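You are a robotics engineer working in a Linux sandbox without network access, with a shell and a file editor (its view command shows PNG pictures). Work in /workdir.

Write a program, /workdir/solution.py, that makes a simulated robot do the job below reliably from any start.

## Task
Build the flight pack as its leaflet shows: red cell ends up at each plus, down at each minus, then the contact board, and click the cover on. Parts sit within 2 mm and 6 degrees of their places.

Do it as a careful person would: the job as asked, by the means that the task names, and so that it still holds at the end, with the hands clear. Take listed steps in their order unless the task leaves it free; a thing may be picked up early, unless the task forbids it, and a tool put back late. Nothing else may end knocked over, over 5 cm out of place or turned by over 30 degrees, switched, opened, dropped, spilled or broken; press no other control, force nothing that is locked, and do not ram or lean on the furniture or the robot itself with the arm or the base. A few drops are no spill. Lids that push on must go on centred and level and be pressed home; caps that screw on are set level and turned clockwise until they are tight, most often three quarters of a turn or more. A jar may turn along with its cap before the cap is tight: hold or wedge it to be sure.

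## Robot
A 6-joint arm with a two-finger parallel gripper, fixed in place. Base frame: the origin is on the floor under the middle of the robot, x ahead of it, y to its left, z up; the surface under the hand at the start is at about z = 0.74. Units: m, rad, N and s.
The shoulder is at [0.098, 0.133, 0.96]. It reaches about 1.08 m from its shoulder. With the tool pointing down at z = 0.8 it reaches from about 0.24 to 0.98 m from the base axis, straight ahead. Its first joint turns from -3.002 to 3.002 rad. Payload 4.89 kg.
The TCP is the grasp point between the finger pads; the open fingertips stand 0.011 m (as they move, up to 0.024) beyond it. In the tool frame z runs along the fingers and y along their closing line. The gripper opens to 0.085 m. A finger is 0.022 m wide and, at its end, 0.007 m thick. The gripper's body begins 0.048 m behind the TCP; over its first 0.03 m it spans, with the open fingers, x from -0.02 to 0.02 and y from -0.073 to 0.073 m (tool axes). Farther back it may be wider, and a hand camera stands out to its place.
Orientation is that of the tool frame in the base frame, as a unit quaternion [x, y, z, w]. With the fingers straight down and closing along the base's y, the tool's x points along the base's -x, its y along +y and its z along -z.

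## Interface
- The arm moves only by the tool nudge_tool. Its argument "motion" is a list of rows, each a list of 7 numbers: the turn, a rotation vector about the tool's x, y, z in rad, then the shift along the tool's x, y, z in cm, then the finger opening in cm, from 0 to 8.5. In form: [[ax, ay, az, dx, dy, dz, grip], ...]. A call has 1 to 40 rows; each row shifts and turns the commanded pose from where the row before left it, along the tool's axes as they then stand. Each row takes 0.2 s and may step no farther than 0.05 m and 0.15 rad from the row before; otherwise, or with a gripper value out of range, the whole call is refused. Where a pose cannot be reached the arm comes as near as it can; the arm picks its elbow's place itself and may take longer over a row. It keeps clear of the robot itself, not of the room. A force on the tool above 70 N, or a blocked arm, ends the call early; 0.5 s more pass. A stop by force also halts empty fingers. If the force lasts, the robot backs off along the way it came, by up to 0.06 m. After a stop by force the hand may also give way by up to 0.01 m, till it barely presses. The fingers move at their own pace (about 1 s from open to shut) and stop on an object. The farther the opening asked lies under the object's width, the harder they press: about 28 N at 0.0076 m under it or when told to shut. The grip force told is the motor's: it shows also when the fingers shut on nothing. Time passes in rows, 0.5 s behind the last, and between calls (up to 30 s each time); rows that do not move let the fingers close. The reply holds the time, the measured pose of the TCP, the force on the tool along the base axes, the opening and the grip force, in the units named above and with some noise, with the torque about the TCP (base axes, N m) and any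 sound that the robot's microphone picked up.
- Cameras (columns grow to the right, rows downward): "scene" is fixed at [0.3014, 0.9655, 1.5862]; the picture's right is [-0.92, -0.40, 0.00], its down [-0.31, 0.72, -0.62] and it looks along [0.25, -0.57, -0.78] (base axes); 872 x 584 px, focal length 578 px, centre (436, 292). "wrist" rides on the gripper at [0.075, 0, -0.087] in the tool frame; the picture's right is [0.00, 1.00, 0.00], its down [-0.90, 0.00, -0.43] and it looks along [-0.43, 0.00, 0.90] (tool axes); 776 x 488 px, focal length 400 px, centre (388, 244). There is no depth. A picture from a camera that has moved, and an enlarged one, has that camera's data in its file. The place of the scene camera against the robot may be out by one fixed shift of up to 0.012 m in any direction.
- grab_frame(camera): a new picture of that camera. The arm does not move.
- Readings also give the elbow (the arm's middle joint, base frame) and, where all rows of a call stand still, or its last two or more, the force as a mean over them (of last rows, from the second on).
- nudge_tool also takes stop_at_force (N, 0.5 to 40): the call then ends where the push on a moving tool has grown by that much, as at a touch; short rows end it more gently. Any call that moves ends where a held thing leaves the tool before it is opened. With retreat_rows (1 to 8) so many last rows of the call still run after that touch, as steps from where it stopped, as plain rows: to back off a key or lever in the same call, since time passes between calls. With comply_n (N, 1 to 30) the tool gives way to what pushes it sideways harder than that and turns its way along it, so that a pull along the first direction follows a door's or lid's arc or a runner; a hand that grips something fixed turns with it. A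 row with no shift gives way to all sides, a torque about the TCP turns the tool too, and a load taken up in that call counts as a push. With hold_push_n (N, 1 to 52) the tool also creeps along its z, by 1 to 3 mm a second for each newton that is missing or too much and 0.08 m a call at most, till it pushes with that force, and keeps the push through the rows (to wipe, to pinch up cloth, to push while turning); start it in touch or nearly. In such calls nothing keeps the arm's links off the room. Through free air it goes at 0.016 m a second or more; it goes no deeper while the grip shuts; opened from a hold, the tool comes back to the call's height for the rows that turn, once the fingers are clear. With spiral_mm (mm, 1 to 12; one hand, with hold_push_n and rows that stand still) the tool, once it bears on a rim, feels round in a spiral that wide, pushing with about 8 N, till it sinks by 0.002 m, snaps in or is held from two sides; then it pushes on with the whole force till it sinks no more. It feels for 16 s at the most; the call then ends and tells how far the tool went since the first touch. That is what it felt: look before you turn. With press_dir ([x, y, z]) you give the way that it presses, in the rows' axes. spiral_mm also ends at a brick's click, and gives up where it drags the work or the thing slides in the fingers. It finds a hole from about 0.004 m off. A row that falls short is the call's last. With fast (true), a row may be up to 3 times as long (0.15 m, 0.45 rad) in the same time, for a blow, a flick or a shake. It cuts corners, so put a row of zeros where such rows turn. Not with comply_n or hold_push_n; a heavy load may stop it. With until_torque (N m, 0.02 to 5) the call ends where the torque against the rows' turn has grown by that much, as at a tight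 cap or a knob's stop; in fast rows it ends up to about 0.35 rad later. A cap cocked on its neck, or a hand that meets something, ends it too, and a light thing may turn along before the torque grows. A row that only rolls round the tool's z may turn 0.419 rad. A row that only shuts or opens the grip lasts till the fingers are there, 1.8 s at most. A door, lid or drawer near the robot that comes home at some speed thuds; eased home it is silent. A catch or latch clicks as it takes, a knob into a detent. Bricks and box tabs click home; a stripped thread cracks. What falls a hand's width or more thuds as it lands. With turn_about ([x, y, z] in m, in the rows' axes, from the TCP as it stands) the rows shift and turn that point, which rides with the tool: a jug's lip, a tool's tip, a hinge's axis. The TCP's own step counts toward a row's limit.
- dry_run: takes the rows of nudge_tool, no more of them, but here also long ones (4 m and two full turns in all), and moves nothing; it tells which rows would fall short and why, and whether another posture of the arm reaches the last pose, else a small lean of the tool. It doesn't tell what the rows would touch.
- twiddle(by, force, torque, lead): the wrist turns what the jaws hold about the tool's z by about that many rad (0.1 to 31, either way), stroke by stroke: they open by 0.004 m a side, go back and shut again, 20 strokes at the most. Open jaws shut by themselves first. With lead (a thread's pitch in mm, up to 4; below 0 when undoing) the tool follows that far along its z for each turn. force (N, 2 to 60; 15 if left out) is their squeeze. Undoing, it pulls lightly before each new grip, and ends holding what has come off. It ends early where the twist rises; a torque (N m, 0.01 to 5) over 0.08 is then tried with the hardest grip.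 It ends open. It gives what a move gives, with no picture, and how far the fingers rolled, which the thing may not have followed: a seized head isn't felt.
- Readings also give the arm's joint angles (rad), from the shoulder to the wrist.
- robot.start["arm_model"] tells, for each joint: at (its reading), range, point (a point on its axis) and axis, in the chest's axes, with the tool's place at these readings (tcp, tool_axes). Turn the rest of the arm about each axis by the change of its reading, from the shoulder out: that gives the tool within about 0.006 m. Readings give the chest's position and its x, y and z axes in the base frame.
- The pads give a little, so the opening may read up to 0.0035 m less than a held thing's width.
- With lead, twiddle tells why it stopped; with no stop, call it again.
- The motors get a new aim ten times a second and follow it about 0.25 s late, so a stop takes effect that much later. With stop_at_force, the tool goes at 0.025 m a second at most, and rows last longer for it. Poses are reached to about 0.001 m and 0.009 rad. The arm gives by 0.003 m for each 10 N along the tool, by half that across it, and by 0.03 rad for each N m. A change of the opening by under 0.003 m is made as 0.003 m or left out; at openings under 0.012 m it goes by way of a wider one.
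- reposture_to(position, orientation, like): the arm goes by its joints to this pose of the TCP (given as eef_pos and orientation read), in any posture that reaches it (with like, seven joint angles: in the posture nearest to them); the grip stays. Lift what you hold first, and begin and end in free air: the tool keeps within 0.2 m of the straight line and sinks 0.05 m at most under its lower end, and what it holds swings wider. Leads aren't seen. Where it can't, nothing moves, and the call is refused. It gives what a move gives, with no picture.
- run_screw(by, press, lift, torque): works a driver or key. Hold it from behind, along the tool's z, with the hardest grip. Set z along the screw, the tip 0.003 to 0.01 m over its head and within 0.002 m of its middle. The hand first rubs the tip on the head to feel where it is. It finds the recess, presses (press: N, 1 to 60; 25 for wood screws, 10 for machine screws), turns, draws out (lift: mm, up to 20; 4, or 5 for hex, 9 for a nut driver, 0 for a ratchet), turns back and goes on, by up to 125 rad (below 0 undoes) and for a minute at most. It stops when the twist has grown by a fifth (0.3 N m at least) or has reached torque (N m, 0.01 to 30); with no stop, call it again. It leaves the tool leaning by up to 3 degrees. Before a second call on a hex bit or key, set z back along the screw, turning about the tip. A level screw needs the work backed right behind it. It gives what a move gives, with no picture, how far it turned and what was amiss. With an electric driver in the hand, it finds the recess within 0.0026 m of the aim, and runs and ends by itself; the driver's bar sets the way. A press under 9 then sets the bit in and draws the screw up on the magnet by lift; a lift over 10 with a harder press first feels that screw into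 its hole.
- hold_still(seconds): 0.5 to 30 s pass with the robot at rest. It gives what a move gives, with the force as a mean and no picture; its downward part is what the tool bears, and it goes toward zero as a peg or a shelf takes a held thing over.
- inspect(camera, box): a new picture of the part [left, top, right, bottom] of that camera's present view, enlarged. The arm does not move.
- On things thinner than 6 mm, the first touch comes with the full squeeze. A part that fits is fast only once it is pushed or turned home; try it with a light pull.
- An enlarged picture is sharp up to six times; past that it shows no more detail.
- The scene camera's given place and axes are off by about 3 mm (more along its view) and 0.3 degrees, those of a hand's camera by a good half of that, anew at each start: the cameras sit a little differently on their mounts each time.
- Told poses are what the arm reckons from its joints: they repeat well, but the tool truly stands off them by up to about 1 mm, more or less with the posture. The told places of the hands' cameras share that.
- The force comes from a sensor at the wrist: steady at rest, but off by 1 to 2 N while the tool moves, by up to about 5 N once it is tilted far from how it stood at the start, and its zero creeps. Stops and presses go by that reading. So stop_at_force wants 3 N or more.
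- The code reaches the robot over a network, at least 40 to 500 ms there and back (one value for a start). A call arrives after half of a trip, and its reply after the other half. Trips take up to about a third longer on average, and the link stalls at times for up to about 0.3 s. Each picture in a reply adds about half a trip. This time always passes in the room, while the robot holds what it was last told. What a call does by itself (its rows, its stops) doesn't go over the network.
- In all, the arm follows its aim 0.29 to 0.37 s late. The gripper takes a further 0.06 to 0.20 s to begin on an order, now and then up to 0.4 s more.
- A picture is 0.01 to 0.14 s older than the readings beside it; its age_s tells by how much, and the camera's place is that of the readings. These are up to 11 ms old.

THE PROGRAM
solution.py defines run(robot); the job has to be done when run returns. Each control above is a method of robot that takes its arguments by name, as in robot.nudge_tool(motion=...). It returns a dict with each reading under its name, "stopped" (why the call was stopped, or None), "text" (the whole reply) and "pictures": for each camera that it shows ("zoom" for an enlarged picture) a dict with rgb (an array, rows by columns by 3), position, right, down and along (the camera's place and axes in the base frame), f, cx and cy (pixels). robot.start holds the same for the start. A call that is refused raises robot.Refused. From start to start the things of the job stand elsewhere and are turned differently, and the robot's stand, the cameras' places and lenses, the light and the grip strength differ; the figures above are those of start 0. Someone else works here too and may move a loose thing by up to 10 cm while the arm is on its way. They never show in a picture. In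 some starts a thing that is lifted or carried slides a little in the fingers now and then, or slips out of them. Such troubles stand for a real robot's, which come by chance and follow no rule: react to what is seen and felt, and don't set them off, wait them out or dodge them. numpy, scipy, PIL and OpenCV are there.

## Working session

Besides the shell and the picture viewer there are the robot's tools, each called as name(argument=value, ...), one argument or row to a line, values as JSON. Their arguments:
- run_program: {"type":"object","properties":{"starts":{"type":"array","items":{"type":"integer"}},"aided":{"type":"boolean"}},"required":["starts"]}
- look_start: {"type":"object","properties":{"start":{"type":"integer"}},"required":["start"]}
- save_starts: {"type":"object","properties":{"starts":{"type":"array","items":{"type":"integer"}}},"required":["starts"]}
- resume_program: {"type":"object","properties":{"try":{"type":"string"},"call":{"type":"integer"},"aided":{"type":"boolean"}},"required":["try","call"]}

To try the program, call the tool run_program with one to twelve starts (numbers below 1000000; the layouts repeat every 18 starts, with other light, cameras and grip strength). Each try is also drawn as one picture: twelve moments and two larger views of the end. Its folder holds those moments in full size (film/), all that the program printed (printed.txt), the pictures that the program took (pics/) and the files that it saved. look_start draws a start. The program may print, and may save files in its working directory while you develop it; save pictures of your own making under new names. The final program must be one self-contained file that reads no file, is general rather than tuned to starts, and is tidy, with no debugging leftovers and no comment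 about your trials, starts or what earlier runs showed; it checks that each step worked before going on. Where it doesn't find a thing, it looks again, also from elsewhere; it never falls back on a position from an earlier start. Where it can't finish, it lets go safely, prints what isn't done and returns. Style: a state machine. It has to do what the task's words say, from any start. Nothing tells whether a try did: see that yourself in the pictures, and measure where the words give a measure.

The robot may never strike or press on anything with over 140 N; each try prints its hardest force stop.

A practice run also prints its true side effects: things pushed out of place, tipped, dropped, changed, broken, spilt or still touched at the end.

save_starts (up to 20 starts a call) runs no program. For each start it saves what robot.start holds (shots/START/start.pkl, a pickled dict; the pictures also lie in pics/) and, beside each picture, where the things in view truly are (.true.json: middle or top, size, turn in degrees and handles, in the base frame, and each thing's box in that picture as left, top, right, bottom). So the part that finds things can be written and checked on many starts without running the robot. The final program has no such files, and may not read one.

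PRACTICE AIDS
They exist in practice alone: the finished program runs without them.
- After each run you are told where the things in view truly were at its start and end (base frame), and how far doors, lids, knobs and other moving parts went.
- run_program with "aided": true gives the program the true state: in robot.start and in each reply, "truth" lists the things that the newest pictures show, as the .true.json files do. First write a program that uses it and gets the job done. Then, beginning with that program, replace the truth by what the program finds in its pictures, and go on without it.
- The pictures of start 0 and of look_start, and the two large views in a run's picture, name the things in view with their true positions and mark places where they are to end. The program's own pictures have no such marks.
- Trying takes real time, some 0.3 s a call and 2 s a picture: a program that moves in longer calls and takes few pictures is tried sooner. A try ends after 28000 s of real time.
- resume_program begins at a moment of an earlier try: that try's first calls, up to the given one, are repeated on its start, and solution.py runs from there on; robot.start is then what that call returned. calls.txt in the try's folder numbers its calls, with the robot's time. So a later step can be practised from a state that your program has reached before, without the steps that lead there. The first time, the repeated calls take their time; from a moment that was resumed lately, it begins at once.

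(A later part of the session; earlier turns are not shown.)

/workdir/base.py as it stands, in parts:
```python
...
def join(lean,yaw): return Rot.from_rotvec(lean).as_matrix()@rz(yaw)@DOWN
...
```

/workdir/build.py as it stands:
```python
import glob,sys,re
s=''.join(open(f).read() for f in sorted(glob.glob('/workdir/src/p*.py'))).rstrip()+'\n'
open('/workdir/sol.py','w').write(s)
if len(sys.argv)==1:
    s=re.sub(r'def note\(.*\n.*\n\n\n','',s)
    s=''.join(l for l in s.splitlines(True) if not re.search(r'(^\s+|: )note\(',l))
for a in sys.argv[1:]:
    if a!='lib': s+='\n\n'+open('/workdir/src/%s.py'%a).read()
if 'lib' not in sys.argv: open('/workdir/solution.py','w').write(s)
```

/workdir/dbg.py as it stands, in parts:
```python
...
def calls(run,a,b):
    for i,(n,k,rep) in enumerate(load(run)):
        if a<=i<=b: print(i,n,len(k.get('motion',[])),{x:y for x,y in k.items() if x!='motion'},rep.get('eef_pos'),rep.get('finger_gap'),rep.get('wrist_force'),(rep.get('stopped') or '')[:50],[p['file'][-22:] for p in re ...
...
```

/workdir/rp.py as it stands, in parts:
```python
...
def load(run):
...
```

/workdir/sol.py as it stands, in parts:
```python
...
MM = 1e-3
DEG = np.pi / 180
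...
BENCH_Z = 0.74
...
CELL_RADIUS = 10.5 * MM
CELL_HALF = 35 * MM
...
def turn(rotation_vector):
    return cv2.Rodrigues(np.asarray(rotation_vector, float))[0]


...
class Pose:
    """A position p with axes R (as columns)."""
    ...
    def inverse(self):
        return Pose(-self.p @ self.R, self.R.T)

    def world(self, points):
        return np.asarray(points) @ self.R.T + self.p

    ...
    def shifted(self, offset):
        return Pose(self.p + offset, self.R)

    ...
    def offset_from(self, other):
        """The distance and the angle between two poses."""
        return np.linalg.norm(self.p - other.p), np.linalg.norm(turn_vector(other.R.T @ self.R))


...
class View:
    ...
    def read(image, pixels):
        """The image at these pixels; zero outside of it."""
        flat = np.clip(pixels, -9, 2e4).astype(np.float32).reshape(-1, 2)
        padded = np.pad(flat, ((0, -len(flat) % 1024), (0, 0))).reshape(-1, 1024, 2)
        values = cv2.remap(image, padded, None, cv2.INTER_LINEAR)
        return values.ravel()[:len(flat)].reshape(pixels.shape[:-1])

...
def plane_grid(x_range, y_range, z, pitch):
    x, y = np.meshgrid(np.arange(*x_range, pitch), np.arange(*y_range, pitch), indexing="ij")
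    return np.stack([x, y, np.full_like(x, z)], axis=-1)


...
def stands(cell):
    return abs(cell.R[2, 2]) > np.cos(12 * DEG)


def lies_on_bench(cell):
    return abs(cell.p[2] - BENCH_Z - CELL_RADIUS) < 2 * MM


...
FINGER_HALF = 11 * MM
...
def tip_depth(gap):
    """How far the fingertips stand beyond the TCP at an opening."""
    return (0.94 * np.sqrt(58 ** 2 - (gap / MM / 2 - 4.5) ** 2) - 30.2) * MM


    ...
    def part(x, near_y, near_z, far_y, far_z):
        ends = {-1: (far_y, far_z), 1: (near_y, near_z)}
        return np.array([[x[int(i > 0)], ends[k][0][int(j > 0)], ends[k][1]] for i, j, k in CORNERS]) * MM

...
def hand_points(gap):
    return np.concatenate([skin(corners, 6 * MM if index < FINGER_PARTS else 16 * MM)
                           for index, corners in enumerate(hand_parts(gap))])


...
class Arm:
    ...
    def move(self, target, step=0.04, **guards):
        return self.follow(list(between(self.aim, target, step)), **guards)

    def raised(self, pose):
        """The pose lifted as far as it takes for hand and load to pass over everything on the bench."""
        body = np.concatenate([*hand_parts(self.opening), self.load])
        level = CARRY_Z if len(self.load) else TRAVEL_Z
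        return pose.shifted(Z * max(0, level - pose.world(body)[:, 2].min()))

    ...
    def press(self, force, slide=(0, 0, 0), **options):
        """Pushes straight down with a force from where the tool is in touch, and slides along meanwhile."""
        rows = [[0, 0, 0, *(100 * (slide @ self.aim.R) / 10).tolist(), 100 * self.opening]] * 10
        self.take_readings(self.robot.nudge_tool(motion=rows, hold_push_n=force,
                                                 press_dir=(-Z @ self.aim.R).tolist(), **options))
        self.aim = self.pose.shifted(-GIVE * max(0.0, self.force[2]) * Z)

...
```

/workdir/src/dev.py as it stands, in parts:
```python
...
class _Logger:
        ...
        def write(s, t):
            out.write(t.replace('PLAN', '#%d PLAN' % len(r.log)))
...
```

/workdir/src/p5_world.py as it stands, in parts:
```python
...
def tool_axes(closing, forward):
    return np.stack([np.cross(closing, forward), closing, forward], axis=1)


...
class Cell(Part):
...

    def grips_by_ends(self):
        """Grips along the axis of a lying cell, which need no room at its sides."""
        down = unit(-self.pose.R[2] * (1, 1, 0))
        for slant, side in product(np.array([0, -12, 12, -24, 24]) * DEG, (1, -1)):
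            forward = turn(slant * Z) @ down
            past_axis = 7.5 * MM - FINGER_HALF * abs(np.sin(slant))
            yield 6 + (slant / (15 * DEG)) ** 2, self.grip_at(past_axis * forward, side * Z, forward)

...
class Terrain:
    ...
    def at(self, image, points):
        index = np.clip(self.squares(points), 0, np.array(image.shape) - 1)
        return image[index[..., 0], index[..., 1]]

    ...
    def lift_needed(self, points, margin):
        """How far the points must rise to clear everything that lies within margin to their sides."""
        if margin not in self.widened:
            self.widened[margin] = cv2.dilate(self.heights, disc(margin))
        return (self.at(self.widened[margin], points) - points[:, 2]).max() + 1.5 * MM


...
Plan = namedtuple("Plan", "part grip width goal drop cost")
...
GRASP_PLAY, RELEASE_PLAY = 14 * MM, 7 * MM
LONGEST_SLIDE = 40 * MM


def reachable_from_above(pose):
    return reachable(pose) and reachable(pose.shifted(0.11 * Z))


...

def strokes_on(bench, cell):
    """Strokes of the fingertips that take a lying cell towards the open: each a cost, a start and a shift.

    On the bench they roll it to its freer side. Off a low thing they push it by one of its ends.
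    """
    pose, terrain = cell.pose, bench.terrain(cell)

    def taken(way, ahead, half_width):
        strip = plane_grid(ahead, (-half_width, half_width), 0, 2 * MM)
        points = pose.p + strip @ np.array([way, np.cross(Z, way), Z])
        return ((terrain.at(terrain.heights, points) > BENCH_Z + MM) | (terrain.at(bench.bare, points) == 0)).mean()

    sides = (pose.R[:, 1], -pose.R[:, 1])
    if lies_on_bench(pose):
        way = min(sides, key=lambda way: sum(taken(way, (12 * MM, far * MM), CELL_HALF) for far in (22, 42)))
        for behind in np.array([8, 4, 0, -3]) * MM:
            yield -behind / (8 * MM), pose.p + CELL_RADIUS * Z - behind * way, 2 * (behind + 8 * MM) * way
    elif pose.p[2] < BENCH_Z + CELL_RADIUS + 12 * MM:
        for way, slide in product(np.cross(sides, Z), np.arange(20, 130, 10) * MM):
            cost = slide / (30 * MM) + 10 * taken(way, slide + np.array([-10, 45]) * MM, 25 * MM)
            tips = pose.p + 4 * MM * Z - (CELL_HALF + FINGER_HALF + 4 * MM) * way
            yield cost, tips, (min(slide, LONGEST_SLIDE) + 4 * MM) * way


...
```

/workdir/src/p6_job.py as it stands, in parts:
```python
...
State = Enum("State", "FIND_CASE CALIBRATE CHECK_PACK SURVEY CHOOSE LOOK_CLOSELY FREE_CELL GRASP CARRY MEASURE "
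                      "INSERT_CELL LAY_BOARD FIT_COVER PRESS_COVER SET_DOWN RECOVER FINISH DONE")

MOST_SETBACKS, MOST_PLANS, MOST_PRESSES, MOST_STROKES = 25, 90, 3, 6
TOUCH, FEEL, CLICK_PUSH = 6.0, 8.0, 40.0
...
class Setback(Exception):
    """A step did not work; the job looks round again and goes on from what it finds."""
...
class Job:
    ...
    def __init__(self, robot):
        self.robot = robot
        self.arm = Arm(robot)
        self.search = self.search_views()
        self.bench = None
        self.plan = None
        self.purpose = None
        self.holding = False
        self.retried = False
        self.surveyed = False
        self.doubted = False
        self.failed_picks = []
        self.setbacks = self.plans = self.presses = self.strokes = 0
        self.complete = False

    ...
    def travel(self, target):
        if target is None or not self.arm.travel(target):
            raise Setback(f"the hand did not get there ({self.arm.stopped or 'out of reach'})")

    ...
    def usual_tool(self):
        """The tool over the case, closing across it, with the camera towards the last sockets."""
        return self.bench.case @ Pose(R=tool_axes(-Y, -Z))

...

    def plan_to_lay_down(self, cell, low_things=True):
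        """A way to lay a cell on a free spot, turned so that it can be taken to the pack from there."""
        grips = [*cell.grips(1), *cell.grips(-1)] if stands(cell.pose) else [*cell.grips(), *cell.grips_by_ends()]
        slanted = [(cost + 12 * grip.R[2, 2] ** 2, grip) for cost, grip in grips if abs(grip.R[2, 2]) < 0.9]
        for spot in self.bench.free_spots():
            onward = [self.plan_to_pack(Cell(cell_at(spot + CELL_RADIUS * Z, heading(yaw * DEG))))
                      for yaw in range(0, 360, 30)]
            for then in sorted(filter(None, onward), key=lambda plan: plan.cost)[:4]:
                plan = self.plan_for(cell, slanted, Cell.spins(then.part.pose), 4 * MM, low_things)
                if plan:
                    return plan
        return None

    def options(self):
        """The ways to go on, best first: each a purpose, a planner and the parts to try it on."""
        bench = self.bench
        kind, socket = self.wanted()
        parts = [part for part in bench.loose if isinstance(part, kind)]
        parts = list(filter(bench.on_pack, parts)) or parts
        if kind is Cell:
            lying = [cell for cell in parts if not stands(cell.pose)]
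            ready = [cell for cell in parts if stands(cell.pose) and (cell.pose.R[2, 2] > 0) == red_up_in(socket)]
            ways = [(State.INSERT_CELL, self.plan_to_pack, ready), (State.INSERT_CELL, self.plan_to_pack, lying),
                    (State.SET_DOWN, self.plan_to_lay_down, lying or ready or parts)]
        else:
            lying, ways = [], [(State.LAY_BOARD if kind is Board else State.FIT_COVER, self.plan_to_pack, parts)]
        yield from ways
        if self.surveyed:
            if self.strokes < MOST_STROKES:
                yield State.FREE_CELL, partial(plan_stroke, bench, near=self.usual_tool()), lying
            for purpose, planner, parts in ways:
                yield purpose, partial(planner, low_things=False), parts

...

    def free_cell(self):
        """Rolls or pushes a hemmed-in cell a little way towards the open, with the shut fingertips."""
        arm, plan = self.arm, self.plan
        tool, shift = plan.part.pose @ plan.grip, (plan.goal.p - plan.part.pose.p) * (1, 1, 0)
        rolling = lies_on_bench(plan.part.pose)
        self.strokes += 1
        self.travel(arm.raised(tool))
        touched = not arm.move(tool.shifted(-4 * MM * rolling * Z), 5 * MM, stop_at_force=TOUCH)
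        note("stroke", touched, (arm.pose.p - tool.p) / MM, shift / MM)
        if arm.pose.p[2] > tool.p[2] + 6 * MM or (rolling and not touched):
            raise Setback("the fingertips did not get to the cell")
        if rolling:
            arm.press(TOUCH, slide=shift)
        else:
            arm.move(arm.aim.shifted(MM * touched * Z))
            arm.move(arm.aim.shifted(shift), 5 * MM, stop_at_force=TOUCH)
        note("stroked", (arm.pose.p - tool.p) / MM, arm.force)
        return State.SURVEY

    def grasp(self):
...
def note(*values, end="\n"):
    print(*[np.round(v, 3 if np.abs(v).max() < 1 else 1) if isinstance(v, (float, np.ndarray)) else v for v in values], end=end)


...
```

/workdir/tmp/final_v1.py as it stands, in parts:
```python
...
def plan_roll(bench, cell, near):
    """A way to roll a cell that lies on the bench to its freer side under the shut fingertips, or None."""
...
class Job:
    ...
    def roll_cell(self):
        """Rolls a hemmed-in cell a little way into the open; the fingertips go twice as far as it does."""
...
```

resume_program(
  try="019_start101",
  call=172,
  aided=true,
)

```text
start 101: the program ran to its end; ended at 989 s after 270 calls; force stops 0; side effects: none; picture: runs/031_start101/film.png
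truly, at the start (base frame, m): purple lithium cell middle [0.711, 0.701, 0.775], turned 133.0 degrees; purple lithium cell middle [0.539, 0.305, 0.775], turned 139.0 degrees; purple lithium cell middle [0.524, 0.606, 0.781], turned 0.0 degrees; purple lithium cell middle [0.524, 0.552, 0.781], turned 0.0 degrees; purple lithium cell middle [0.597, 0.729, 0.775], turned 37.0 degrees; purple lithium cell middle [0.699, 0.64, 0.775], turned 17.0 degrees; purple lithium cell middle [0.562, 0.238, 0.781], turned -1.0 degrees; purple lithium cell middle [0.616, 0.237, 0.781], turned -1.0 degrees; purple lithium cell middle [0.684, 0.549, 0.775], turned 173.0 degrees; purple lithium cell middle [0.726, 0.274, 0.775], turned -69.0 degrees; purple lithium cell middle [0.561, 0.13, 0.781], turned -1.0 degrees; purple lithium cell middle [0.615, 0.129, 0.781], turned -1.0 degrees; green contact board middle [0.778, 0.454, 0.758], turned 65.0 degrees; pack cover middle [0.793, 0.243, 0.767], turned -90.0 degrees; green cell stand middle [0.589, 0.183, 0.752], turned -91.0 degrees; green signal lead middle [0.702, 0.04, 0.743]
truly, at the end (base frame, m): purple lithium cell middle [0.658, 0.373, 0.779], turned 158.0 degrees; purple lithium cell middle [0.659, 0.47, 0.779], turned 145.0 degrees; purple lithium cell middle [0.658, 0.397, 0.779], turned 0.0 degrees; purple lithium cell middle [0.659, 0.447, 0.779], turned 0.0 degrees; purple lithium cell middle [0.634, 0.373, 0.779], turned 36.0 degrees; purple lithium cell middle [0.659, 0.422, 0.779], turned 5.0 degrees; purple lithium cell middle [0.634, 0.398, 0.779], turned -2.0 degrees; purple lithium cell middle [0.634, 0.446, 0.779], turned -1.0 degrees; purple lithium cell middle [0.634, 0.471, 0.779], turned 172.0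 degrees; purple lithium cell middle [0.634, 0.421, 0.779], turned -70.0 degrees; purple lithium cell middle [0.53, 0.534, 0.757], turned -13.0 degrees; purple lithium cell middle [0.634, 0.349, 0.779], turned -1.0 degrees; green contact board middle [0.778, 0.454, 0.758], turned 65.0 degrees; pack cover middle [0.793, 0.243, 0.767], turned -90.0 degrees; white cell stand middle [0.531, 0.544, 0.752], turned -87.0 degrees; cell case middle [0.646, 0.409, 0.782], turned -90.0 degrees
SET_DOWN: staged
GRASP: the fingers met something on the way to the cell
GRASP: the fingers met something on the way to the cell
GRASP: the fingers met something on the way to the cell
GRASP: the fingers met something on the way to the cell
Not done: 1 of the cells, the contact board, the cover.
```

```bash
cd /workdir && cat runs/031_start101/notes.txt | cut -c1-250 | head -50
```

```text
survey 1 0 True True
  close 0.688 [ 0.1  1.5 -0.1] <err [-0.1 -0.5 -0.8] tilt 180.0 180> grip 20.8 [-0.6  1.6  1.8]
<err [0.6 0.  0.4] tilt 91.3 90>   held 0.833 [ 0.  -0.3 -1.5] [-1.5 -0.1 -0. ] SET_DOWN: staged
case [647.1 408.2] 11
survey 1 1 True True
#47 PLAN FREE_CELL 11  [0.553 0.609 0.755] [-0.194 -0.981  0.009] 3.1 0.0 [-0.  0. -1.]
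  close 0.562 [1.2 0.5 1.1] stroke True [0.2 1.1 3.4] [ 7.4 42.7 -0. ]
stroked [ 7.2 43.5  4.5] [-0.1 -1.5  0.4]
survey 1 1 True True
#71 PLAN FREE_CELL 11  [0.561 0.649 0.755] [-0.22  -0.975  0.01 ] 3.0 0.0 [ 0.  0. -1.]
  close 0.68 [0.803 0.199 0.733] stroke True [ 0.1 -0.5  4.9] [ 8.9 42.7 -0. ]
stroked [ 9.2 40.9  5.9] [ 0.2 -1.   0.4]
survey 1 1 True True
#95 PLAN FREE_CELL 11  [0.568 0.685 0.755] [-0.221 -0.975  0.012] 4.2 0.0 [ 0.252 -0.057 -0.966]
  close 0.57 [1.2 0.1 1. ] stroke True [-1.2  1.2  2.7] [-10.9 -43.   -0. ]
stroked [-11.3 -41.3   3.9] [-0.6  2.4  0.6]
survey 1 1 True True
#119 PLAN FREE_CELL 11  [0.559 0.648 0.755] [-0.221 -0.975  0.013] 3.0 0.0 [-0.  0. -1.]
  close 0.641 [1.1 0.5 0.7] stroke True [0.7 0.6 3.8] [-10.9 -43.4  -0. ]
stroked [-10.2 -42.9   4.8] [0.2 2.3 0.4]
survey 1 1 True True
#143 PLAN FREE_CELL 11  [0.55  0.61  0.755] [-0.233 -0.972  0.01 ] 3.0 0.0 [ 0.  0. -1.]
  close 0.617 [ 0.7   -0.053  0.687] stroke True [-0.6  0.   4. ] [-10.9 -42.7  -0. ]
stroked [-11.3 -43.    4.3] [0.8 1.8 0.6]
survey 1 1 True True
#167 PLAN FREE_CELL 11  [0.54  0.57  0.756] [-0.232 -0.973  0.015] 3.0 0.0 [-0. -0. -1.]
  close 0.617 [ 0.537  0.506 -0.176] stroke True [0.3 1.3 3.8] [-10.8 -43.3   0. ]
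stroked [-10.7 -41.5   4.4] [0.2 2.5 0.7]
survey 1 1 True True
#191 PLAN INSERT_CELL 11 False [0.53  0.532 0.756] [-0.233 -0.972  0.011] 4.2 0.03 [-0.136 -0.566 -0.813]
  close 0.625 [0.5 0.6 1.1] <err [ 0.8 -0.9 -0. ] tilt 88.8 90> GRASP: the fingers met something on the way to the cell
  socket 11 0.0 0.625
case [647.  407.7] 11
survey 1 1 True True
#215 PLAN INSERT_CELL 11 False [0.53  0.533 0.756] [-0.247 -0.969  0.026] 6.1 0.025 [ 0.059 -0.628 -0.776]
  close 0.602 [0.567 0.751 0.097] <err [ 0.7 -0.6 -0.9] tilt 89.3 90> GRASP: the fingers met something on the way to the cell
case [647.  408.2] 11
survey 1 1 True True
#239 PLAN INSERT_CELL 11 False [0.53  0.533 0.756] [-0.239 -0.971  0.02 ] 8.4 0.03 [-0.141 -0.573 -0.807]
  close 0.57 [0.094 0.441 0.786] <err [ 0.3 -0.8 -0.5] tilt 90.6 90> GRASP: the fingers met something on the way to the cell
case [646.9 408.1] 11
survey 1 1 True True
#263 PLAN INSERT_CELL 11 False [0.53  0.533 0.756] [-0.233 -0.972  0.012] 6.6 0.033 [ 0.011 -0.738 -0.675]
  close 0.578 [0.21  0.398 0.795] <err [ 0.4 -0.9 -0.1] tilt 88.7 90> GRASP: the fingers met something on the way to the cell
Not done: 1 of the cells, the contact board, the cover.
```

```bash
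cd /workdir && python3 - <<'E'
from dbg import *
log=load('031_start101')
calls('031_start101',46,58)
ims=[]
for i in (48,50):
    p=list(log[i][2]['pictures'].values())[0]; ims.append(np.asarray(p['rgb'])[...,::-1])
cv2.imwrite('tmp/a.png',cv2.resize(np.hstack([im[20:300,230:550] for im in ims]),None,fx=2,fy=2,interpolation=cv2.INTER_CUBIC))
E
```

```text
46 grab_frame 0 {'camera': 'wrist'} None None None  ['101/pics/257_wrist.png']
47 nudge_tool 17 {} [0.6076, 0.629, 0.8631] 0.0 [-0.1, 0.1, 0.2]  []
48 grab_frame 0 {'camera': 'wrist'} None None None  ['101/pics/260_wrist.png']
49 nudge_tool 9 {} [0.5095, 0.6476, 0.8638] 0.0 [0.3, 0.7, 0.8]  []
50 grab_frame 0 {'camera': 'wrist'} None None None  ['101/pics/262_wrist.png']
51 nudge_tool 6 {} [0.5452, 0.5603, 0.889] 0.0 [0.1, 0.7, 0.5]  []
52 nudge_tool 21 {'stop_at_force': 6.0} [0.5451, 0.561, 0.7878] 0.0 [0.1, 0.4, 1.7] stopped in row 21: the force on the tool changed b []
53 nudge_tool 1 {} [0.5449, 0.5608, 0.7889] 0.0 [0.3, 0.4, 0.1]  []
54 nudge_tool 9 {'stop_at_force': 6.0} [0.5521, 0.6034, 0.7889] 0.0 [-0.1, -1.5, 0.4]  []
55 nudge_tool 20 {} [0.4747, 0.0903, 1.0434] 0.0 [-1.1, 0.9, 0.5]  []
56 grab_frame 0 {'camera': 'wrist'} None None None  ['101/pics/268_wrist.png']
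57 nudge_tool 7 {} [0.4849, 0.2656, 1.0454] 0.0 [-0.8, 0.6, 0.2]  []
58 grab_frame 0 {'camera': 'wrist'} None None None  ['101/pics/270_wrist.png']
```

View /workdir/tmp/a.png

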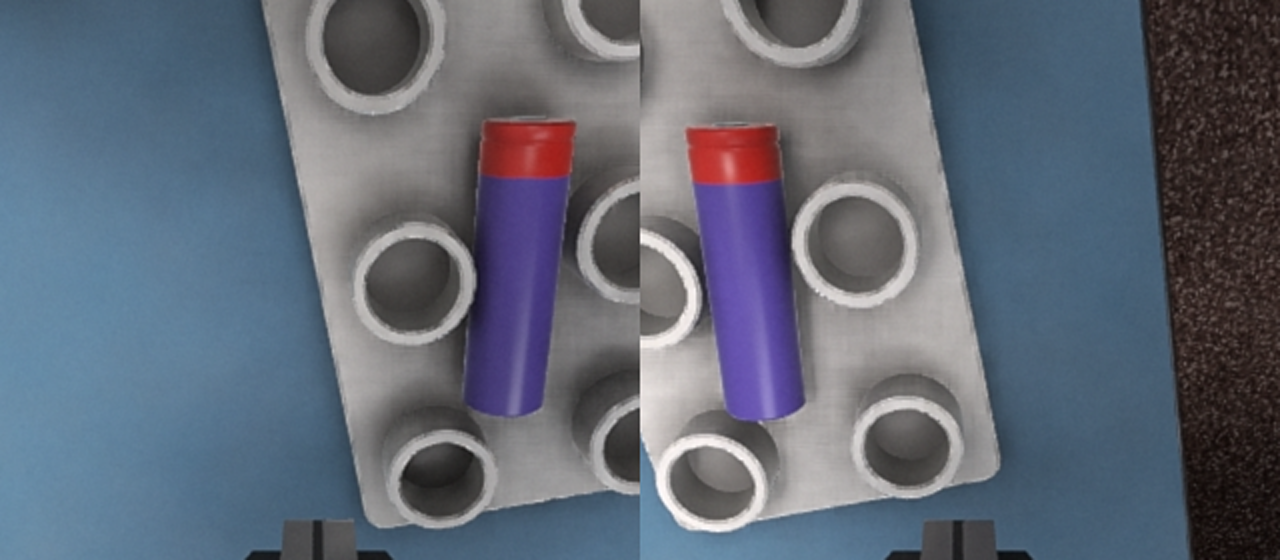

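```bash
cd /workdir && grep -n "def plan_roll" -A 28 tmp/final_v1.py; grep -n "def roll_cell" -A 14 tmp/final_v1.py; grep -n "ROLL\|rolls" tmp/final_v1.py
```

```text
1182:def plan_roll(bench, cell, near):
1183-    """A way to roll a cell that lies on the bench to its freer side under the shut fingertips, or None."""
1184-    pose, terrain = cell.pose, bench.terrain(cell)
1185-    if abs(pose.p[2] - BENCH_Z - CELL_RADIUS) > 2 * MM:
1186-        return None
1187-
1188-    def blocked(way):
1189-        strip = plane_grid((12 * MM, 42 * MM), (-CELL_HALF, CELL_HALF), 0, 2 * MM).reshape(-1, 3)
1190-        taken = terrain.at(terrain.heights, pose.p + strip @ np.array([way, pose.R[:, 2], Z])) > BENCH_Z + MM
1191-        return (taken / strip[:, 0]).sum()
1192-
1193-    way = min((pose.R[:, 1], -pose.R[:, 1]), key=blocked)
1194-    tall_things = bench.terrain(cell, low_things=False)
1195-    plans = []
1196-    for behind, slant, side in product(np.array([8, 4, 0, -3]) * MM, np.arange(-30, 31, 15) * DEG, (1, -1)):
1197-        forward = turn(slant * way) @ -Z
1198-        tool = Pose(pose.p + CELL_RADIUS * Z - behind * way - tip_depth(0.0) * forward,
1199-                    tool_axes(side * np.cross(forward, way), forward))
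1200-        rolled = (behind + 8 * MM) * way
1201-        hand = np.concatenate([tool.shifted(share * rolled).world(hand_points(0.0)) for share in (0, 1, 2)])
1202-        if tall_things.lift_needed(hand, 2 * MM) < 4 * MM and reachable_from_above(tool):
1203-            cost = 2 * abs(slant) - behind / (8 * MM) + 0.1 * tool.offset_from(near)[1]
1204-            plans.append(Plan(cell, pose.inverse() @ tool, 0.0, pose.shifted(rolled), 0.0, cost))
1205-    return min(plans, key=lambda plan: plan.cost, default=None)
1206-
1207-
1208-# ---------------------------------------------------------------------------- the job
1209-
1210-State = Enum("State", "FIND_CASE CALIBRATE CHECK_PACK SURVEY CHOOSE LOOK_CLOSELY ROLL_CELL GRASP CARRY MEASURE "
1527:    def roll_cell(self):
1528-        """Rolls a hemmed-in cell a little way into the open; the fingertips go twice as far as it does."""
1529-        arm, plan = self.arm, self.plan
1530-        tool = plan.part.pose @ plan.grip
1531-        self.rolls += 1
1532-        self.travel(arm.raised(tool))
1533-        arrived = arm.move(tool.shifted(-4 * MM * Z), 5 * MM, stop_at_force=TOUCH)
1534-        if arrived or arm.pose.p[2] > tool.p[2] + 6 * MM:
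1535-            raise Setback("the fingertips did not come down on the cell")
1536-        arm.press(TOUCH, slide=2 * (plan.goal.p - plan.part.pose.p) * (1, 1, 0))
1537-        return State.SURVEY
1538-
1539-    def grasp(self):
1540-        arm, part = self.arm, self.plan.part
1541-        tool = part.pose @ self.plan.grip
1210:State = Enum("State", "FIND_CASE CALIBRATE CHECK_PACK SURVEY CHOOSE LOOK_CLOSELY ROLL_CELL GRASP CARRY MEASURE "
1213:MOST_SETBACKS, MOST_PLANS, MOST_PRESSES, MOST_ROLLS = 25, 90, 3, 4
1254:        self.setbacks = self.plans = self.presses = self.rolls = 0
1482:            if self.rolls < MOST_ROLLS:
1483:                yield State.ROLL_CELL, partial(plan_roll, bench, near=self.usual_tool()), lying
1525:        return State.ROLL_CELL if self.purpose is State.ROLL_CELL else State.GRASP
1531:        self.rolls += 1
1550:        self.holding, self.rolls = True, 0
```

```bash
cd /workdir && python3 - <<'E'
def sub(f,a,b):
    s=open(f).read(); assert s.count(a)==1,(f,a,s.count(a))
    open(f,'w').write(s.replace(a,b))
f='src/p5_world.py'
s=open(f).read()
i=s.index('def strokes_on(')
s=s[:i]+'''def plan_roll(bench, cell, near):
    """A way to roll a cell that lies on the bench to its freer side under the shut fingertips, or None."""
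    pose, terrain = cell.pose, bench.terrain(cell)
    if not lies_on_bench(pose):
        return None

    def blocked(way):
        strip = plane_grid((12 * MM, 42 * MM), (-CELL_HALF, CELL_HALF), 0, 2 * MM).reshape(-1, 3)
        points = pose.p + strip @ np.array([way, pose.R[:, 2], Z])
        taken = (terrain.at(terrain.heights, points) > BENCH_Z + MM) | (terrain.at(bench.bare, points) == 0)
        return (taken / strip[:, 0]).sum()

    way = min((pose.R[:, 1], -pose.R[:, 1]), key=blocked)
    tall_things = bench.terrain(cell, low_things=False)
    plans = []
    for behind, slant, side in product(np.array([8, 4, 0, -3]) * MM, np.arange(-30, 31, 15) * DEG, (1, -1)):
        forward = turn(slant * way) @ -Z
        tool = Pose(pose.p + CELL_RADIUS * Z - behind * way - tip_depth(0.0) * forward,
                    tool_axes(side * np.cross(forward, way), forward))
        rolled = (behind + 8 * MM) * way
        hand = np.concatenate([tool.shifted(share * rolled).world(hand_points(0.0)) for share in (0, 1, 2)])
        if tall_things.lift_needed(hand, 2 * MM) < 4 * MM and reachable_from_above(tool):
            cost = 2 * abs(slant) - behind / (8 * MM) + 0.1 * tool.offset_from(near)[1]
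            plans.append(Plan(cell, pose.inverse() @ tool, 0.0, pose.shifted(rolled), 0.0, cost))
    return min(plans, key=lambda plan: plan.cost, default=None)


'''
open(f,'w').write(s)
sub(f,'LONGEST_SLIDE = 40 * MM\n','')
sub(f,'''    def grips_by_ends(self):
        """Grips along the axis of a lying cell, which need no room at its sides."""''','''    def grips_by_ends(self, reach):
        """Grips along the axis of a lying cell, which need no room at its sides; the tips reach past the axis."""''')
sub(f,'past_axis = 7.5 * MM - FINGER_HALF * abs(np.sin(slant))','past_axis = reach - FINGER_HALF * abs(np.sin(slant))')
f='src/p6_job.py'
s=open(f).read()
i=s.index('    def free_cell(self):'); j=s.index('    def grasp(self):')
s=s[:i]+'''    def roll_cell(self):
        """Rolls a hemmed-in cell a little way into the open; the fingertips go twice as far as it does."""
        arm, plan = self.arm, self.plan
        tool = plan.part.pose @ plan.grip
        self.rolls += 1
        self.travel(arm.raised(tool))
        arrived = arm.move(tool.shifted(-4 * MM * Z), 5 * MM, stop_at_force=TOUCH)
        note("roll", (arm.pose.p - tool.p) / MM, (plan.goal.p - plan.part.pose.p) / MM)
        if arrived or arm.pose.p[2] > tool.p[2] + 6 * MM:
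            raise Setback("the fingertips did not come down on the cell")
        arm.press(TOUCH, slide=2 * (plan.goal.p - plan.part.pose.p) * (1, 1, 0))
        return State.SURVEY

'''+s[j:]
s=s.replace('FREE_CELL','ROLL_CELL').replace('MOST_STROKES = 25, 90, 3, 6','MOST_ROLLS = 25, 90, 3, 4').replace('MOST_STROKES','MOST_ROLLS').replace('self.strokes','self.rolls').replace('plan_stroke','plan_roll')
open(f,'w').write(s)
sub(f,'''    def plan_to_lay_down(self, cell, low_things=True):
        """A way to lay a cell on a free spot, turned so that it can be taken to the pack from there."""
        grips = [*cell.grips(1), *cell.grips(-1)] if stands(cell.pose) else [*cell.grips(), *cell.grips_by_ends()]
        slanted''','''    def plan_to_lay_down(self, cell, low_things=True, grips=None):
        """A way to lay a cell on a free spot, turned so that it can be taken to the pack from there."""
        if grips is None:
            grips = ([*cell.grips(1), *cell.grips(-1)] if stands(cell.pose)
                     else [*cell.grips(), *cell.grips_by_ends(7.5 * MM)])
        slanted''')
sub(f,'''    def options(self):''','''    def plan_to_lift_out(self, cell):
        """Takes a cell that lies among low things by the tops of its ends, where the open fingers clear them."""
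        return self.plan_to_lay_down(cell, False, cell.grips_by_ends(-3 * MM))

    def options(self):''')
sub(f,'''near=self.usual_tool()), lying
''','''near=self.usual_tool()), lying
            yield State.SET_DOWN, self.plan_to_lift_out, lying
''')
E
python3 mkstage.py 019_start101 white 0.0 0.0 0
```

```text
{'name': 'white cell stand', 'centre': [0.551, 0.606, 0.752], 'size': [0.154, 0.1, 0.024], 'yaw': -90.0, 'tilt': 0, 'foot_top_z': [0.74, 0.764]}
resume at call 172
```

resume_program(
  try="019_start101",
  call=172,
  aided=true,
)

```text
start 101: the program ran to its end; ended at 549 s after 85 calls; force stops 0; side effects: none; picture: runs/032_start101/film.png
truly, at the start (base frame, m): purple lithium cell middle [0.711, 0.701, 0.775], turned 133.0 degrees; purple lithium cell middle [0.539, 0.305, 0.775], turned 139.0 degrees; purple lithium cell middle [0.524, 0.606, 0.781], turned 0.0 degrees; purple lithium cell middle [0.524, 0.552, 0.781], turned 0.0 degrees; purple lithium cell middle [0.597, 0.729, 0.775], turned 37.0 degrees; purple lithium cell middle [0.699, 0.64, 0.775], turned 17.0 degrees; purple lithium cell middle [0.562, 0.238, 0.781], turned -1.0 degrees; purple lithium cell middle [0.616, 0.237, 0.781], turned -1.0 degrees; purple lithium cell middle [0.684, 0.549, 0.775], turned 173.0 degrees; purple lithium cell middle [0.726, 0.274, 0.775], turned -69.0 degrees; purple lithium cell middle [0.561, 0.13, 0.781], turned -1.0 degrees; purple lithium cell middle [0.615, 0.129, 0.781], turned -1.0 degrees; green contact board middle [0.778, 0.454, 0.758], turned 65.0 degrees; pack cover middle [0.793, 0.243, 0.767], turned -90.0 degrees; green cell stand middle [0.589, 0.183, 0.752], turned -91.0 degrees; green signal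 lead middle [0.702, 0.04, 0.743]
truly, at the end (base frame, m): purple lithium cell middle [0.658, 0.373, 0.779], turned 158.0 degrees; purple lithium cell middle [0.659, 0.47, 0.779], turned 145.0 degrees; purple lithium cell middle [0.658, 0.397, 0.779], turned 0.0 degrees; purple lithium cell middle [0.659, 0.447, 0.779], turned 0.0 degrees; purple lithium cell middle [0.634, 0.373, 0.779], turned 36.0 degrees; purple lithium cell middle [0.659, 0.422, 0.779], turned 5.0 degrees; purple lithium cell middle [0.634, 0.398, 0.779], turned -2.0 degrees; purple lithium cell middle [0.634, 0.446, 0.779], turned -1.0 degrees; purple lithium cell middle [0.634, 0.471, 0.779], turned 172.0 degrees; purple lithium cell middle [0.634, 0.421, 0.779], turned -70.0 degrees; purple lithium cell middle [0.658, 0.349, 0.779], turned -82.0 degrees; purple lithium cell middle [0.634, 0.349, 0.779], turned -1.0 degrees; green contact board middle [0.778, 0.454, 0.758], turned 65.0 degrees; pack cover middle [0.793, 0.243, 0.767], turned -90.0 degrees; cell case middle [0.646, 0.409, 0.782], turned -90.0 degrees; contact board rest middle [0.75, 0.532, 0.748], turned -90.0 degrees
SET_DOWN: staged
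Not done: the contact board, the cover.
```

```bash
cd /workdir && cat runs/032_start101/notes.txt | cut -c1-250 | head -50
```

```text
survey 1 0 True True
  close 0.792 [ 0.1  1.4 -0.1] <err [ 0.4 -0.8  0.1] tilt 180.0 180> grip 21.1 [-0.9  1.8  1.6]
<err [ 1.2 -0.1  0.4] tilt 90.4 90>   held 0.909 [-0.065  0.209 -0.617] [-0.474  0.056  0.054] SET_DOWN: staged
  socket 11 0.0 0.625
case [647.1 408.1] 11
survey 1 1 True True
#47 PLAN SET_DOWN 11  [0.551 0.607 0.755] [-0.074 -0.997  0.015] 6.4 0.0 [-0.001 -0.015 -1.   ]
  close 0.617 [0.8 0.1 1.9] <err [ 1.7 -0.1  0.1] tilt 89.1 90> grip 70.1 [ 0.2 -0.3  1.4]
<err [-1.2 -1.2 -0.1] tilt 90.4 91>   held 1.0 [ 0.603 -0.971 -0.842] [-0.1  0.5 -2.2] set down 0.051 [0.  0.5 1.1]
case [646.9 408.3] 11
#62 PLAN INSERT_CELL 11  [ 0.54  -0.009  0.75 ] [-0. -1.  0.] 3.9 0.029 [-0.    -0.707 -0.707]
  close 0.719 [-6.3  0.2  0. ] #66 PLAN INSERT_CELL 11  [ 0.534 -0.009  0.75 ] [ 0.011 -1.    -0.   ] 3.9 0.029 [ 0.008 -0.707 -0.707]
  close 0.914 [-0.562 -0.442  0.   ] <err [ 0.2 -0.1 -0.5] tilt 90.0 90> grip 20.8 [-0.1 -1.1  1.1]
<err [ 0.8 -0.   0.1] tilt 178.6 179>   held 0.795 [1.3 0.3 0.7] [-0.2  1.6  0.1] hover [ 0.4  0.3 50.5] lowered 29.9 30.4 [-1.6  2.3  0.7]
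case [646.9 408. ] 12
Not done: the contact board, the cover.
```

```bash
cd /workdir && python3 mkstage.py 019_start101 white -0.027 0.012 80
```

```text
{'name': 'white cell stand', 'centre': [0.551, 0.606, 0.752], 'size': [0.154, 0.1, 0.024], 'yaw': -90.0, 'tilt': 0, 'foot_top_z': [0.74, 0.764]}
resume at call 172
```

resume_program(
  try="019_start101",
  call=172,
  aided=true,
)

```text
start 101: the program ran to its end; ended at 615 s after 114 calls; force stops 0; side effects: none; picture: runs/033_start101/film.png
truly, at the start (base frame, m): purple lithium cell middle [0.711, 0.701, 0.775], turned 133.0 degrees; purple lithium cell middle [0.539, 0.305, 0.775], turned 139.0 degrees; purple lithium cell middle [0.524, 0.606, 0.781], turned 0.0 degrees; purple lithium cell middle [0.524, 0.552, 0.781], turned 0.0 degrees; purple lithium cell middle [0.597, 0.729, 0.775], turned 37.0 degrees; purple lithium cell middle [0.699, 0.64, 0.775], turned 17.0 degrees; purple lithium cell middle [0.562, 0.238, 0.781], turned -1.0 degrees; purple lithium cell middle [0.616, 0.237, 0.781], turned -1.0 degrees; purple lithium cell middle [0.684, 0.549, 0.775], turned 173.0 degrees; purple lithium cell middle [0.726, 0.274, 0.775], turned -69.0 degrees; purple lithium cell middle [0.561, 0.13, 0.781], turned -1.0 degrees; purple lithium cell middle [0.615, 0.129, 0.781], turned -1.0 degrees; green contact board middle [0.778, 0.454, 0.758], turned 65.0 degrees; pack cover middle [0.793, 0.243, 0.767], turned -90.0 degrees; green cell stand middle [0.589, 0.183, 0.752], turned -91.0 degrees; green signal lead middle [0.702, 0.04, 0.743]
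truly, at the end (base frame, m): purple lithium cell middle [0.658, 0.373, 0.779], turned 158.0 degrees; purple lithium cell middle [0.659, 0.47, 0.779], turned 145.0 degrees; purple lithium cell middle [0.658, 0.397, 0.779], turned 0.0 degrees; purple lithium cell middle [0.659, 0.447, 0.779], turned 0.0 degrees; purple lithium cell middle [0.634, 0.373, 0.779], turned 36.0 degrees; purple lithium cell middle [0.659, 0.422, 0.779], turned 5.0 degrees; purple lithium cell middle [0.634, 0.398, 0.779], turned -2.0 degrees; purple lithium cell middle [0.634, 0.446, 0.779], turned -1.0 degrees; purple lithium cell middle [0.634, 0.471, 0.779], turned 172.0 degrees; purple lithium cell middle [0.634, 0.421, 0.779], turned -70.0 degrees; purple lithium cell middle [0.659, 0.348, 0.779], turned -51.0 degrees; purple lithium cell middle [0.634, 0.349, 0.779], turned -1.0 degrees; green contact board middle [0.778, 0.454, 0.758], turned 65.0 degrees; pack cover middle [0.793, 0.243, 0.767], turned -90.0 degrees; cell case middle [0.646, 0.409, 0.782], turned -90.0 degrees; contact board rest middle [0.75, 0.532, 0.748], turned -90.0 degrees
SET_DOWN: staged
LOOK_CLOSELY: the cell is not where it was
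SPIRAL 42.4 None
INSERT_CELL: the cell did not go into its place
Not done: the contact board, the cover.
```

```bash
cd /workdir && cat runs/033_start101/notes.txt | cut -c1-250 | head -50;  python3 mkstage.py 019_start101 green 0.02 0.0 10
```

```text
survey 1 0 True True
  close 0.729 [-0.1  1.5 -0.1] <err [ 0.  -0.6 -0.9] tilt 180.0 180> grip 20.8 [-0.7  1.6  1.5]
<err [ 0.2 -1.2 -0.2] tilt 91.7 90>   held 0.952 [ 0.  -0.2 -1.5] [-1.6  0.  -0. ] SET_DOWN: staged
case [647.4 409.2] 11
survey 1 1 True True
#46 PLAN SET_DOWN 11  [0.558 0.633 0.755] [ 0.999 -0.03  -0.013] 6.2 0.0 [-0.013  0.    -1.   ]
  close 0.672 [ 0.3 -0.2  1.3] <err [ 0.8 -1.  -0.7] tilt 89.0 90> grip 70.1 [-0.6  0.   0.9]
<err [ 0.8 -0.2 -0.6] tilt 90.0 91>   held 1.0 [0.6 1.1 0.1] [0.1 0.1 6.4] set down -0.141 [0.4 0.7 0.4]
  socket 11 0.0 0.625
case [647.4 408.1] 11
#60 PLAN INSERT_CELL 11  [ 0.539 -0.007  0.75 ] [-0. -1.  0.] 3.9 0.029 [-0.    -0.707 -0.707]
  close 0.133 [-2.4 -0.4  0. ] LOOK_CLOSELY: the cell is not where it was
case [647.1 408.3] 11
survey 1 1 True True
#82 PLAN SET_DOWN 11  [ 0.527 -0.012  0.742] [ 0.034 -0.997 -0.072] 6.4 0.0 [-0.002  0.072 -0.997]
  close 0.672 [-2.8  3.   5.9] #86 PLAN INSERT_CELL 11  [ 0.524 -0.008  0.748] [ 0.01  -1.    -0.014] 4.9 0.029 [ 0.007 -0.697 -0.717]
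  close 0.773 [-0.5  1.3  2.7] <err [ 0.6 -0.2 -0.5] tilt 90.0 90> grip 20.8 [ 0.1 -1.5  1.3]
<err [ 0.6  0.2 -0.5] tilt 178.3 180>   held 0.795 [1.4 0.3 0.2] [-0.2  1.8  0.1] hover [-0.  -0.5 49.7] lowered 45.1 29.1 [-0.9  2.   2.1]
SPIRAL 42.4 None
INSERT_CELL: the cell did not go into its place
<err [ 0.4 -0.5  0.6] tilt 172.5 172>   held 0.814 [-3.7  0.8 -3.2] [-0.8 -6.9  0.2] hover [-0.7 -0.2 48.8] lowered 33.7 33.1 [-1.7  1.5  0.8]
case [647.1 408.1] 12
Not done: the contact board, the cover.
{'name': 'green cell stand', 'centre': [0.589, 0.183, 0.752], 'size': [0.154, 0.1, 0.024], 'yaw': -91.0, 'tilt': 0, 'foot_top_z': [0.74, 0.764]}
resume at call 172
```

resume_program(
  try="019_start101",
  call=172,
  aided=true,
)

```text
start 101: the program ran to its end; ended at 541 s after 85 calls; force stops 0; side effects: none; picture: runs/034_start101/film.png
truly, at the start (base frame, m): purple lithium cell middle [0.711, 0.701, 0.775], turned 133.0 degrees; purple lithium cell middle [0.539, 0.305, 0.775], turned 139.0 degrees; purple lithium cell middle [0.524, 0.606, 0.781], turned 0.0 degrees; purple lithium cell middle [0.524, 0.552, 0.781], turned 0.0 degrees; purple lithium cell middle [0.597, 0.729, 0.775], turned 37.0 degrees; purple lithium cell middle [0.699, 0.64, 0.775], turned 17.0 degrees; purple lithium cell middle [0.562, 0.238, 0.781], turned -1.0 degrees; purple lithium cell middle [0.616, 0.237, 0.781], turned -1.0 degrees; purple lithium cell middle [0.684, 0.549, 0.775], turned 173.0 degrees; purple lithium cell middle [0.726, 0.274, 0.775], turned -69.0 degrees; purple lithium cell middle [0.561, 0.13, 0.781], turned -1.0 degrees; purple lithium cell middle [0.615, 0.129, 0.781], turned -1.0 degrees; green contact board middle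 [0.778, 0.454, 0.758], turned 65.0 degrees; pack cover middle [0.793, 0.243, 0.767], turned -90.0 degrees; green cell stand middle [0.589, 0.183, 0.752], turned -91.0 degrees; green signal lead middle [0.702, 0.04, 0.743]
truly, at the end (base frame, m): purple lithium cell middle [0.658, 0.373, 0.779], turned 158.0 degrees; purple lithium cell middle [0.659, 0.47, 0.779], turned 145.0 degrees; purple lithium cell middle [0.658, 0.397, 0.779], turned 0.0 degrees; purple lithium cell middle [0.659, 0.447, 0.779], turned 0.0 degrees; purple lithium cell middle [0.634, 0.373, 0.779], turned 36.0 degrees; purple lithium cell middle [0.659, 0.422, 0.779], turned 5.0 degrees; purple lithium cell middle [0.634, 0.398, 0.779], turned -2.0 degrees; purple lithium cell middle [0.634, 0.446, 0.779], turned -1.0 degrees; purple lithium cell middle [0.634, 0.471, 0.779], turned 172.0 degrees; purple lithium cell middle [0.634, 0.421, 0.779], turned -70.0 degrees; purple lithium cell middle [0.658, 0.349, 0.779], turned -49.0 degrees; purple lithium cell middle [0.634, 0.349, 0.779], turned -1.0 degrees; green contact board middle [0.778, 0.454, 0.758], turned 65.0 degrees; pack cover middle [0.793, 0.243, 0.767], turned -90.0 degrees; cell case middle [0.646, 0.409, 0.782], turned -90.0 degrees; contact board rest middle [0.75, 0.532, 0.748], turned -90.0 degrees
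SET_DOWN: staged
Not done: the contact board, the cover.
```

```bash
cd /workdir && cat runs/034_start101/notes.txt | cut -c1-250 | head -50
```

```text
survey 1 0 True True
  close 0.792 [ 0.1  1.3 -0.1] <err [-0.  -0.7 -0.7] tilt 180.0 180> grip 20.8 [-0.3  1.9  1.8]
<err [-0.2 -0.2  0.7] tilt 91.9 90>   held 0.905 [-0.2 -0.7 -1.5] [-1.7  0.   0.1] SET_DOWN: staged
case [647.2 408.6] 11
survey 1 1 True True
#46 PLAN SET_DOWN 11  [0.587 0.165 0.757] [-0.017 -0.999 -0.044] 6.4 0.0 [ 0.001  0.044 -0.999]
  close 0.602 [ 1.1  0.5 -0.9] <err [ 0.6 -0.4 -0.4] tilt 89.3 90> grip 70.1 [-0.1 -0.1  2.1]
<err [ 1.1 -1.  -1.2] tilt 90.3 90>   held 0.932 [ 1.2  1.2 -1. ] [0.  0.6 2.8] set down -0.776 [0.8 0.3 0.4]
case [647.1 408. ] 11
#60 PLAN INSERT_CELL 11  [ 0.54  -0.008  0.75 ] [-0. -1.  0.] 3.9 0.029 [-0.    -0.707 -0.707]
  close 0.641 [-2.2  1.9  0. ] #64 PLAN INSERT_CELL 11  [ 0.538 -0.007  0.75 ] [ 0.001  1.    -0.   ] 4.2 0.029 [ 0.001  0.707 -0.707]
  close 0.742 [-0.173 -0.595  0.   ] #68 PLAN INSERT_CELL 11  [ 0.538 -0.007  0.75 ] [-0.005 -1.    -0.   ] 3.9 0.029 [-0.003 -0.707 -0.707]
  close 0.781 [ 0.104 -0.124  0.   ] <err [-0.  -0.3  0.5] tilt 90.0 90> grip 20.4 [ 0.  -0.9  0.8]
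<err [ 0.  -0.2 -0.4] tilt 178.4 180>   held 0.795 [ 1.2  0.1 -0.2] [-0.   1.7  0. ] hover [ 0.2 -0.2 49.8] lowered 30.2 30.1 [-2.   3.4  0.9]
case [647.1 408.4] 12
Not done: the contact board, the cover.
```

```bash
cd /workdir && python3 - <<'E'
import re,glob,numpy as np,collections
D=collections.defaultdict(list)
for d in sorted(glob.glob('runs/019*')+glob.glob('runs/024*')+glob.glob('runs/017*')):
    t=open(d+'/notes.txt').read()
    m=re.search(r'^case \[\s*([\d.]+)\s+([\d.]+)\s+([\d.]+)\s*\]',t,re.M); c0=np.array([float(m.group(1)),float(m.group(2))])
    row={}
    for m in re.finditer(r'^case \[\s*([\d.]+)\s+([\d.]+)\s*\] (\d+)',t,re.M):
        v=np.array([float(m.group(1)),float(m.group(2))])-c0; D[int(m.group(3))].append(v); row[int(m.group(3))]=v
    print(d[5:],' '.join('%.1f'%row[k][1] for k in sorted(row)), 'spirals',t.count('SPIRAL'))
for k in sorted(D): print(k,len(D[k]),np.round(np.mean(D[k],0),2),np.round(np.std(D[k],0),2))
E
grep -h -B1 SPIRAL runs/0{17,19,24}*/notes.txt | cut -c1-220
```

```text
017_start20 0.0 -0.2 -0.6 -0.8 -0.7 -0.6 -0.7 -0.8 -0.8 -0.8 -0.7 -0.5 spirals 0
017_start21 -0.3 -0.2 -0.2 -0.3 -0.3 -0.2 -0.5 -0.5 -0.5 -0.4 -0.7 -0.5 spirals 0
017_start22 -0.1 0.1 0.0 -0.1 -0.1 -0.2 -0.2 -0.4 -0.4 -0.4 -0.1 0.0 spirals 0
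017_start26 0.3 0.3 0.2 0.1 0.1 0.4 0.5 0.4 0.1 0.2 0.3 0.2 spirals 0
017_start27 0.0 0.2 0.2 0.2 0.1 0.3 0.0 0.0 0.4 0.5 0.6 0.6 spirals 0
017_start29 0.0 -0.1 -0.1 0.1 -0.2 0.1 -0.1 -0.1 -0.1 -0.2 0.1 -0.1 spirals 0
017_start30 0.1 0.0 -0.1 -0.4 -0.6 -0.8 -0.7 -1.1 -0.8 -0.5 -0.9 -1.0 spirals 0
017_start31 -0.1 -0.1 -0.1 0.1 0.1 0.1 0.0 0.2 -0.3 spirals 0
017_start32 0.1 -0.2 0.0 -0.3 0.0 -0.3 -0.2 -0.1 -0.5 -0.2 -0.1 -0.2 spirals 0
017_start33 -0.2 0.1 0.0 -0.2 -0.1 -0.3 -0.1 -0.2 -0.2 -0.2 -0.1 -0.2 spirals 0
017_start43 -0.3 -0.4 -0.4 -0.3 -0.4 -0.2 -0.2 -0.4 -0.3 -0.2 -0.3 -0.2 spirals 0
017_start52 -0.1 -0.6 -0.7 -0.8 -0.6 -0.6 -0.7 -0.5 -0.6 -0.7 -0.5 -0.6 spirals 0
019_start101 -0.5 -0.1 -0.8 -0.9 -1.1 -1.3 -1.0 -1.1 -1.3 -1.3 -1.2 -1.2 spirals 0
019_start102 0.2 0.3 0.1 0.1 0.0 -0.1 -0.1 0.1 0.1 0.1 0.0 0.2 spirals 0
019_start103 -0.1 0.1 0.3 0.1 0.3 0.3 0.0 -0.1 -0.2 -0.2 -0.3 -0.2 spirals 0
019_start104 -0.2 -0.6 -0.9 -1.0 -0.8 -0.7 -0.9 -0.9 -0.9 -1.1 -1.1 -1.0 spirals 0
019_start105 0.0 0.0 0.1 -0.4 -0.6 -0.6 -0.6 -0.5 -0.5 -0.7 -0.8 -0.6 spirals 0
019_start106 0.2 0.0 0.0 0.1 -0.1 0.0 0.0 -0.1 -0.7 -0.5 -0.6 -0.5 spirals 0
019_start107 0.1 -0.2 -0.4 -0.3 -0.4 -0.5 -0.7 -0.4 -0.5 -0.6 -0.5 -0.3 spirals 0
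019_start108 0.2 -0.2 -0.2 -0.4 -0.3 -0.4 -0.5 -0.5 -0.5 -0.5 -0.6 -0.5 spirals 0
019_start109 0.4 0.4 0.3 -0.7 -0.7 -0.7 -0.6 -0.7 -0.8 -0.6 -0.7 -0.8 spirals 1
019_start110 0.2 0.1 0.1 0.0 0.0 0.2 0.0 0.1 0.0 0.1 -0.2 0.1 spirals 0
019_start111 -0.5 -0.4 -0.2 -0.4 -0.4 -0.5 -0.6 -0.4 -0.5 -0.3 -0.4 -0.5 spirals 0
019_start31 0.1 0.1 0.6 0.3 0.1 0.2 0.0 0.0 -0.2 0.2 -0.2 0.2 spirals 1
024_start112 0.2 0.3 0.2 0.1 0.1 -0.1 0.0 0.2 0.1 0.2 0.1 0.1 spirals 1
024_start113 0.0 0.1 0.0 -0.7 -0.5 -0.8 -0.5 -0.6 -0.7 -0.8 -0.8 -0.7 spirals 0
024_start114 0.1 -0.1 -0.1 -0.2 -0.2 -0.2 -0.5 -0.4 -0.4 -0.6 -0.6 -0.3 spirals 0
024_start115 0.1 0.3 0.2 0.2 0.2 0.2 0.3 0.4 0.0 0.1 0.2 0.2 spirals 0
024_start116 -0.2 -0.3 -0.3 -0.4 -0.5 -0.6 -0.8 -0.6 -0.8 -0.8 -0.8 -0.8 spirals 0
024_start117 -0.1 0.2 0.1 0.0 0.0 -0.1 -0.2 0.0 -0.2 -0.1 -0.1 -0.2 spirals 0
024_start118 0.2 0.0 0.1 0.1 0.0 0.1 0.1 0.1 0.1 0.1 -0.2 -0.4 -0.5 spirals 0
024_start2001 -0.2 -0.7 -0.5 -0.6 -0.4 -0.6 -0.8 -0.9 -0.7 -0.7 -0.8 -0.8 spirals 0
024_start2002 -0.3 -0.3 -0.4 -0.3 -0.5 -0.5 -0.6 -0.5 -0.4 -0.7 -0.7 -0.7 spirals 0
024_start2003 -0.6 -0.7 -0.8 -0.9 -1.1 -0.8 -0.9 -1.0 -0.9 -1.0 -1.0 -1.1 spirals 0
024_start2004 -0.1 -0.1 -0.3 -0.5 -0.2 -0.2 -0.2 -0.3 -0.2 -0.6 -0.4 -0.4 spirals 0
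024_start2005 0.1 -0.2 0.0 -0.5 -0.3 -0.5 -0.7 -0.7 -0.6 -0.5 -0.7 -0.5 spirals 0
0 1 [0.2 0.2] [0. 0.]
1 37 [ 0.08 -0.06] [0.22 0.25]
2 37 [ 0.04 -0.1 ] [0.2  0.29]
3 37 [ 0.08 -0.12] [0.25 0.34]
4 40 [ 0.08 -0.24] [0.25 0.36]
5 39 [ 0.1  -0.31] [0.28 0.35]
6 38 [ 0.11 -0.32] [0.3 0.4]
7 37 [ 0.06 -0.36] [0.31 0.36]
8 40 [ 0.11 -0.35] [0.33 0.4 ]
9 53 [ 0.12 -0.45] [0.33 0.37]
10 35 [ 0.09 -0.4 ] [0.36 0.4 ]
11 39 [ 0.06 -0.41] [0.31 0.41]
12 38 [ 0.07 -0.39] [0.32 0.41]
<err [-0.2  1.4 -0.8] tilt 0.3 0>   held 0.9 [-0.167  0.637 -0.723] [-0.133  0.294  0.   ] hover [ 0.8  0.2 50.8] lowered 49.5 20.7 [-0.4 -0.3 -0.3]
SPIRAL 46.7 None
--
<err [-0.7 -0.2 -2. ] tilt 0.8 2>   held 0.861 [-0.29  -0.38  -0.167] [0.981 0.359 0.037] hover [ 0.2  0.4 15.3] lowered 7.7 -3.0 [-0.7 -2.  -1.1]
SPIRAL -1.4 None
--
   [226 nudge_tool] stopped in row 10: it sank and bears again, or is held from two sides; the commanded pose is now the measured one | None
SPIRAL -0.393 stopped in row 10: it sank and bears again, or is held from two sides; the commanded pose is now the measured one
```

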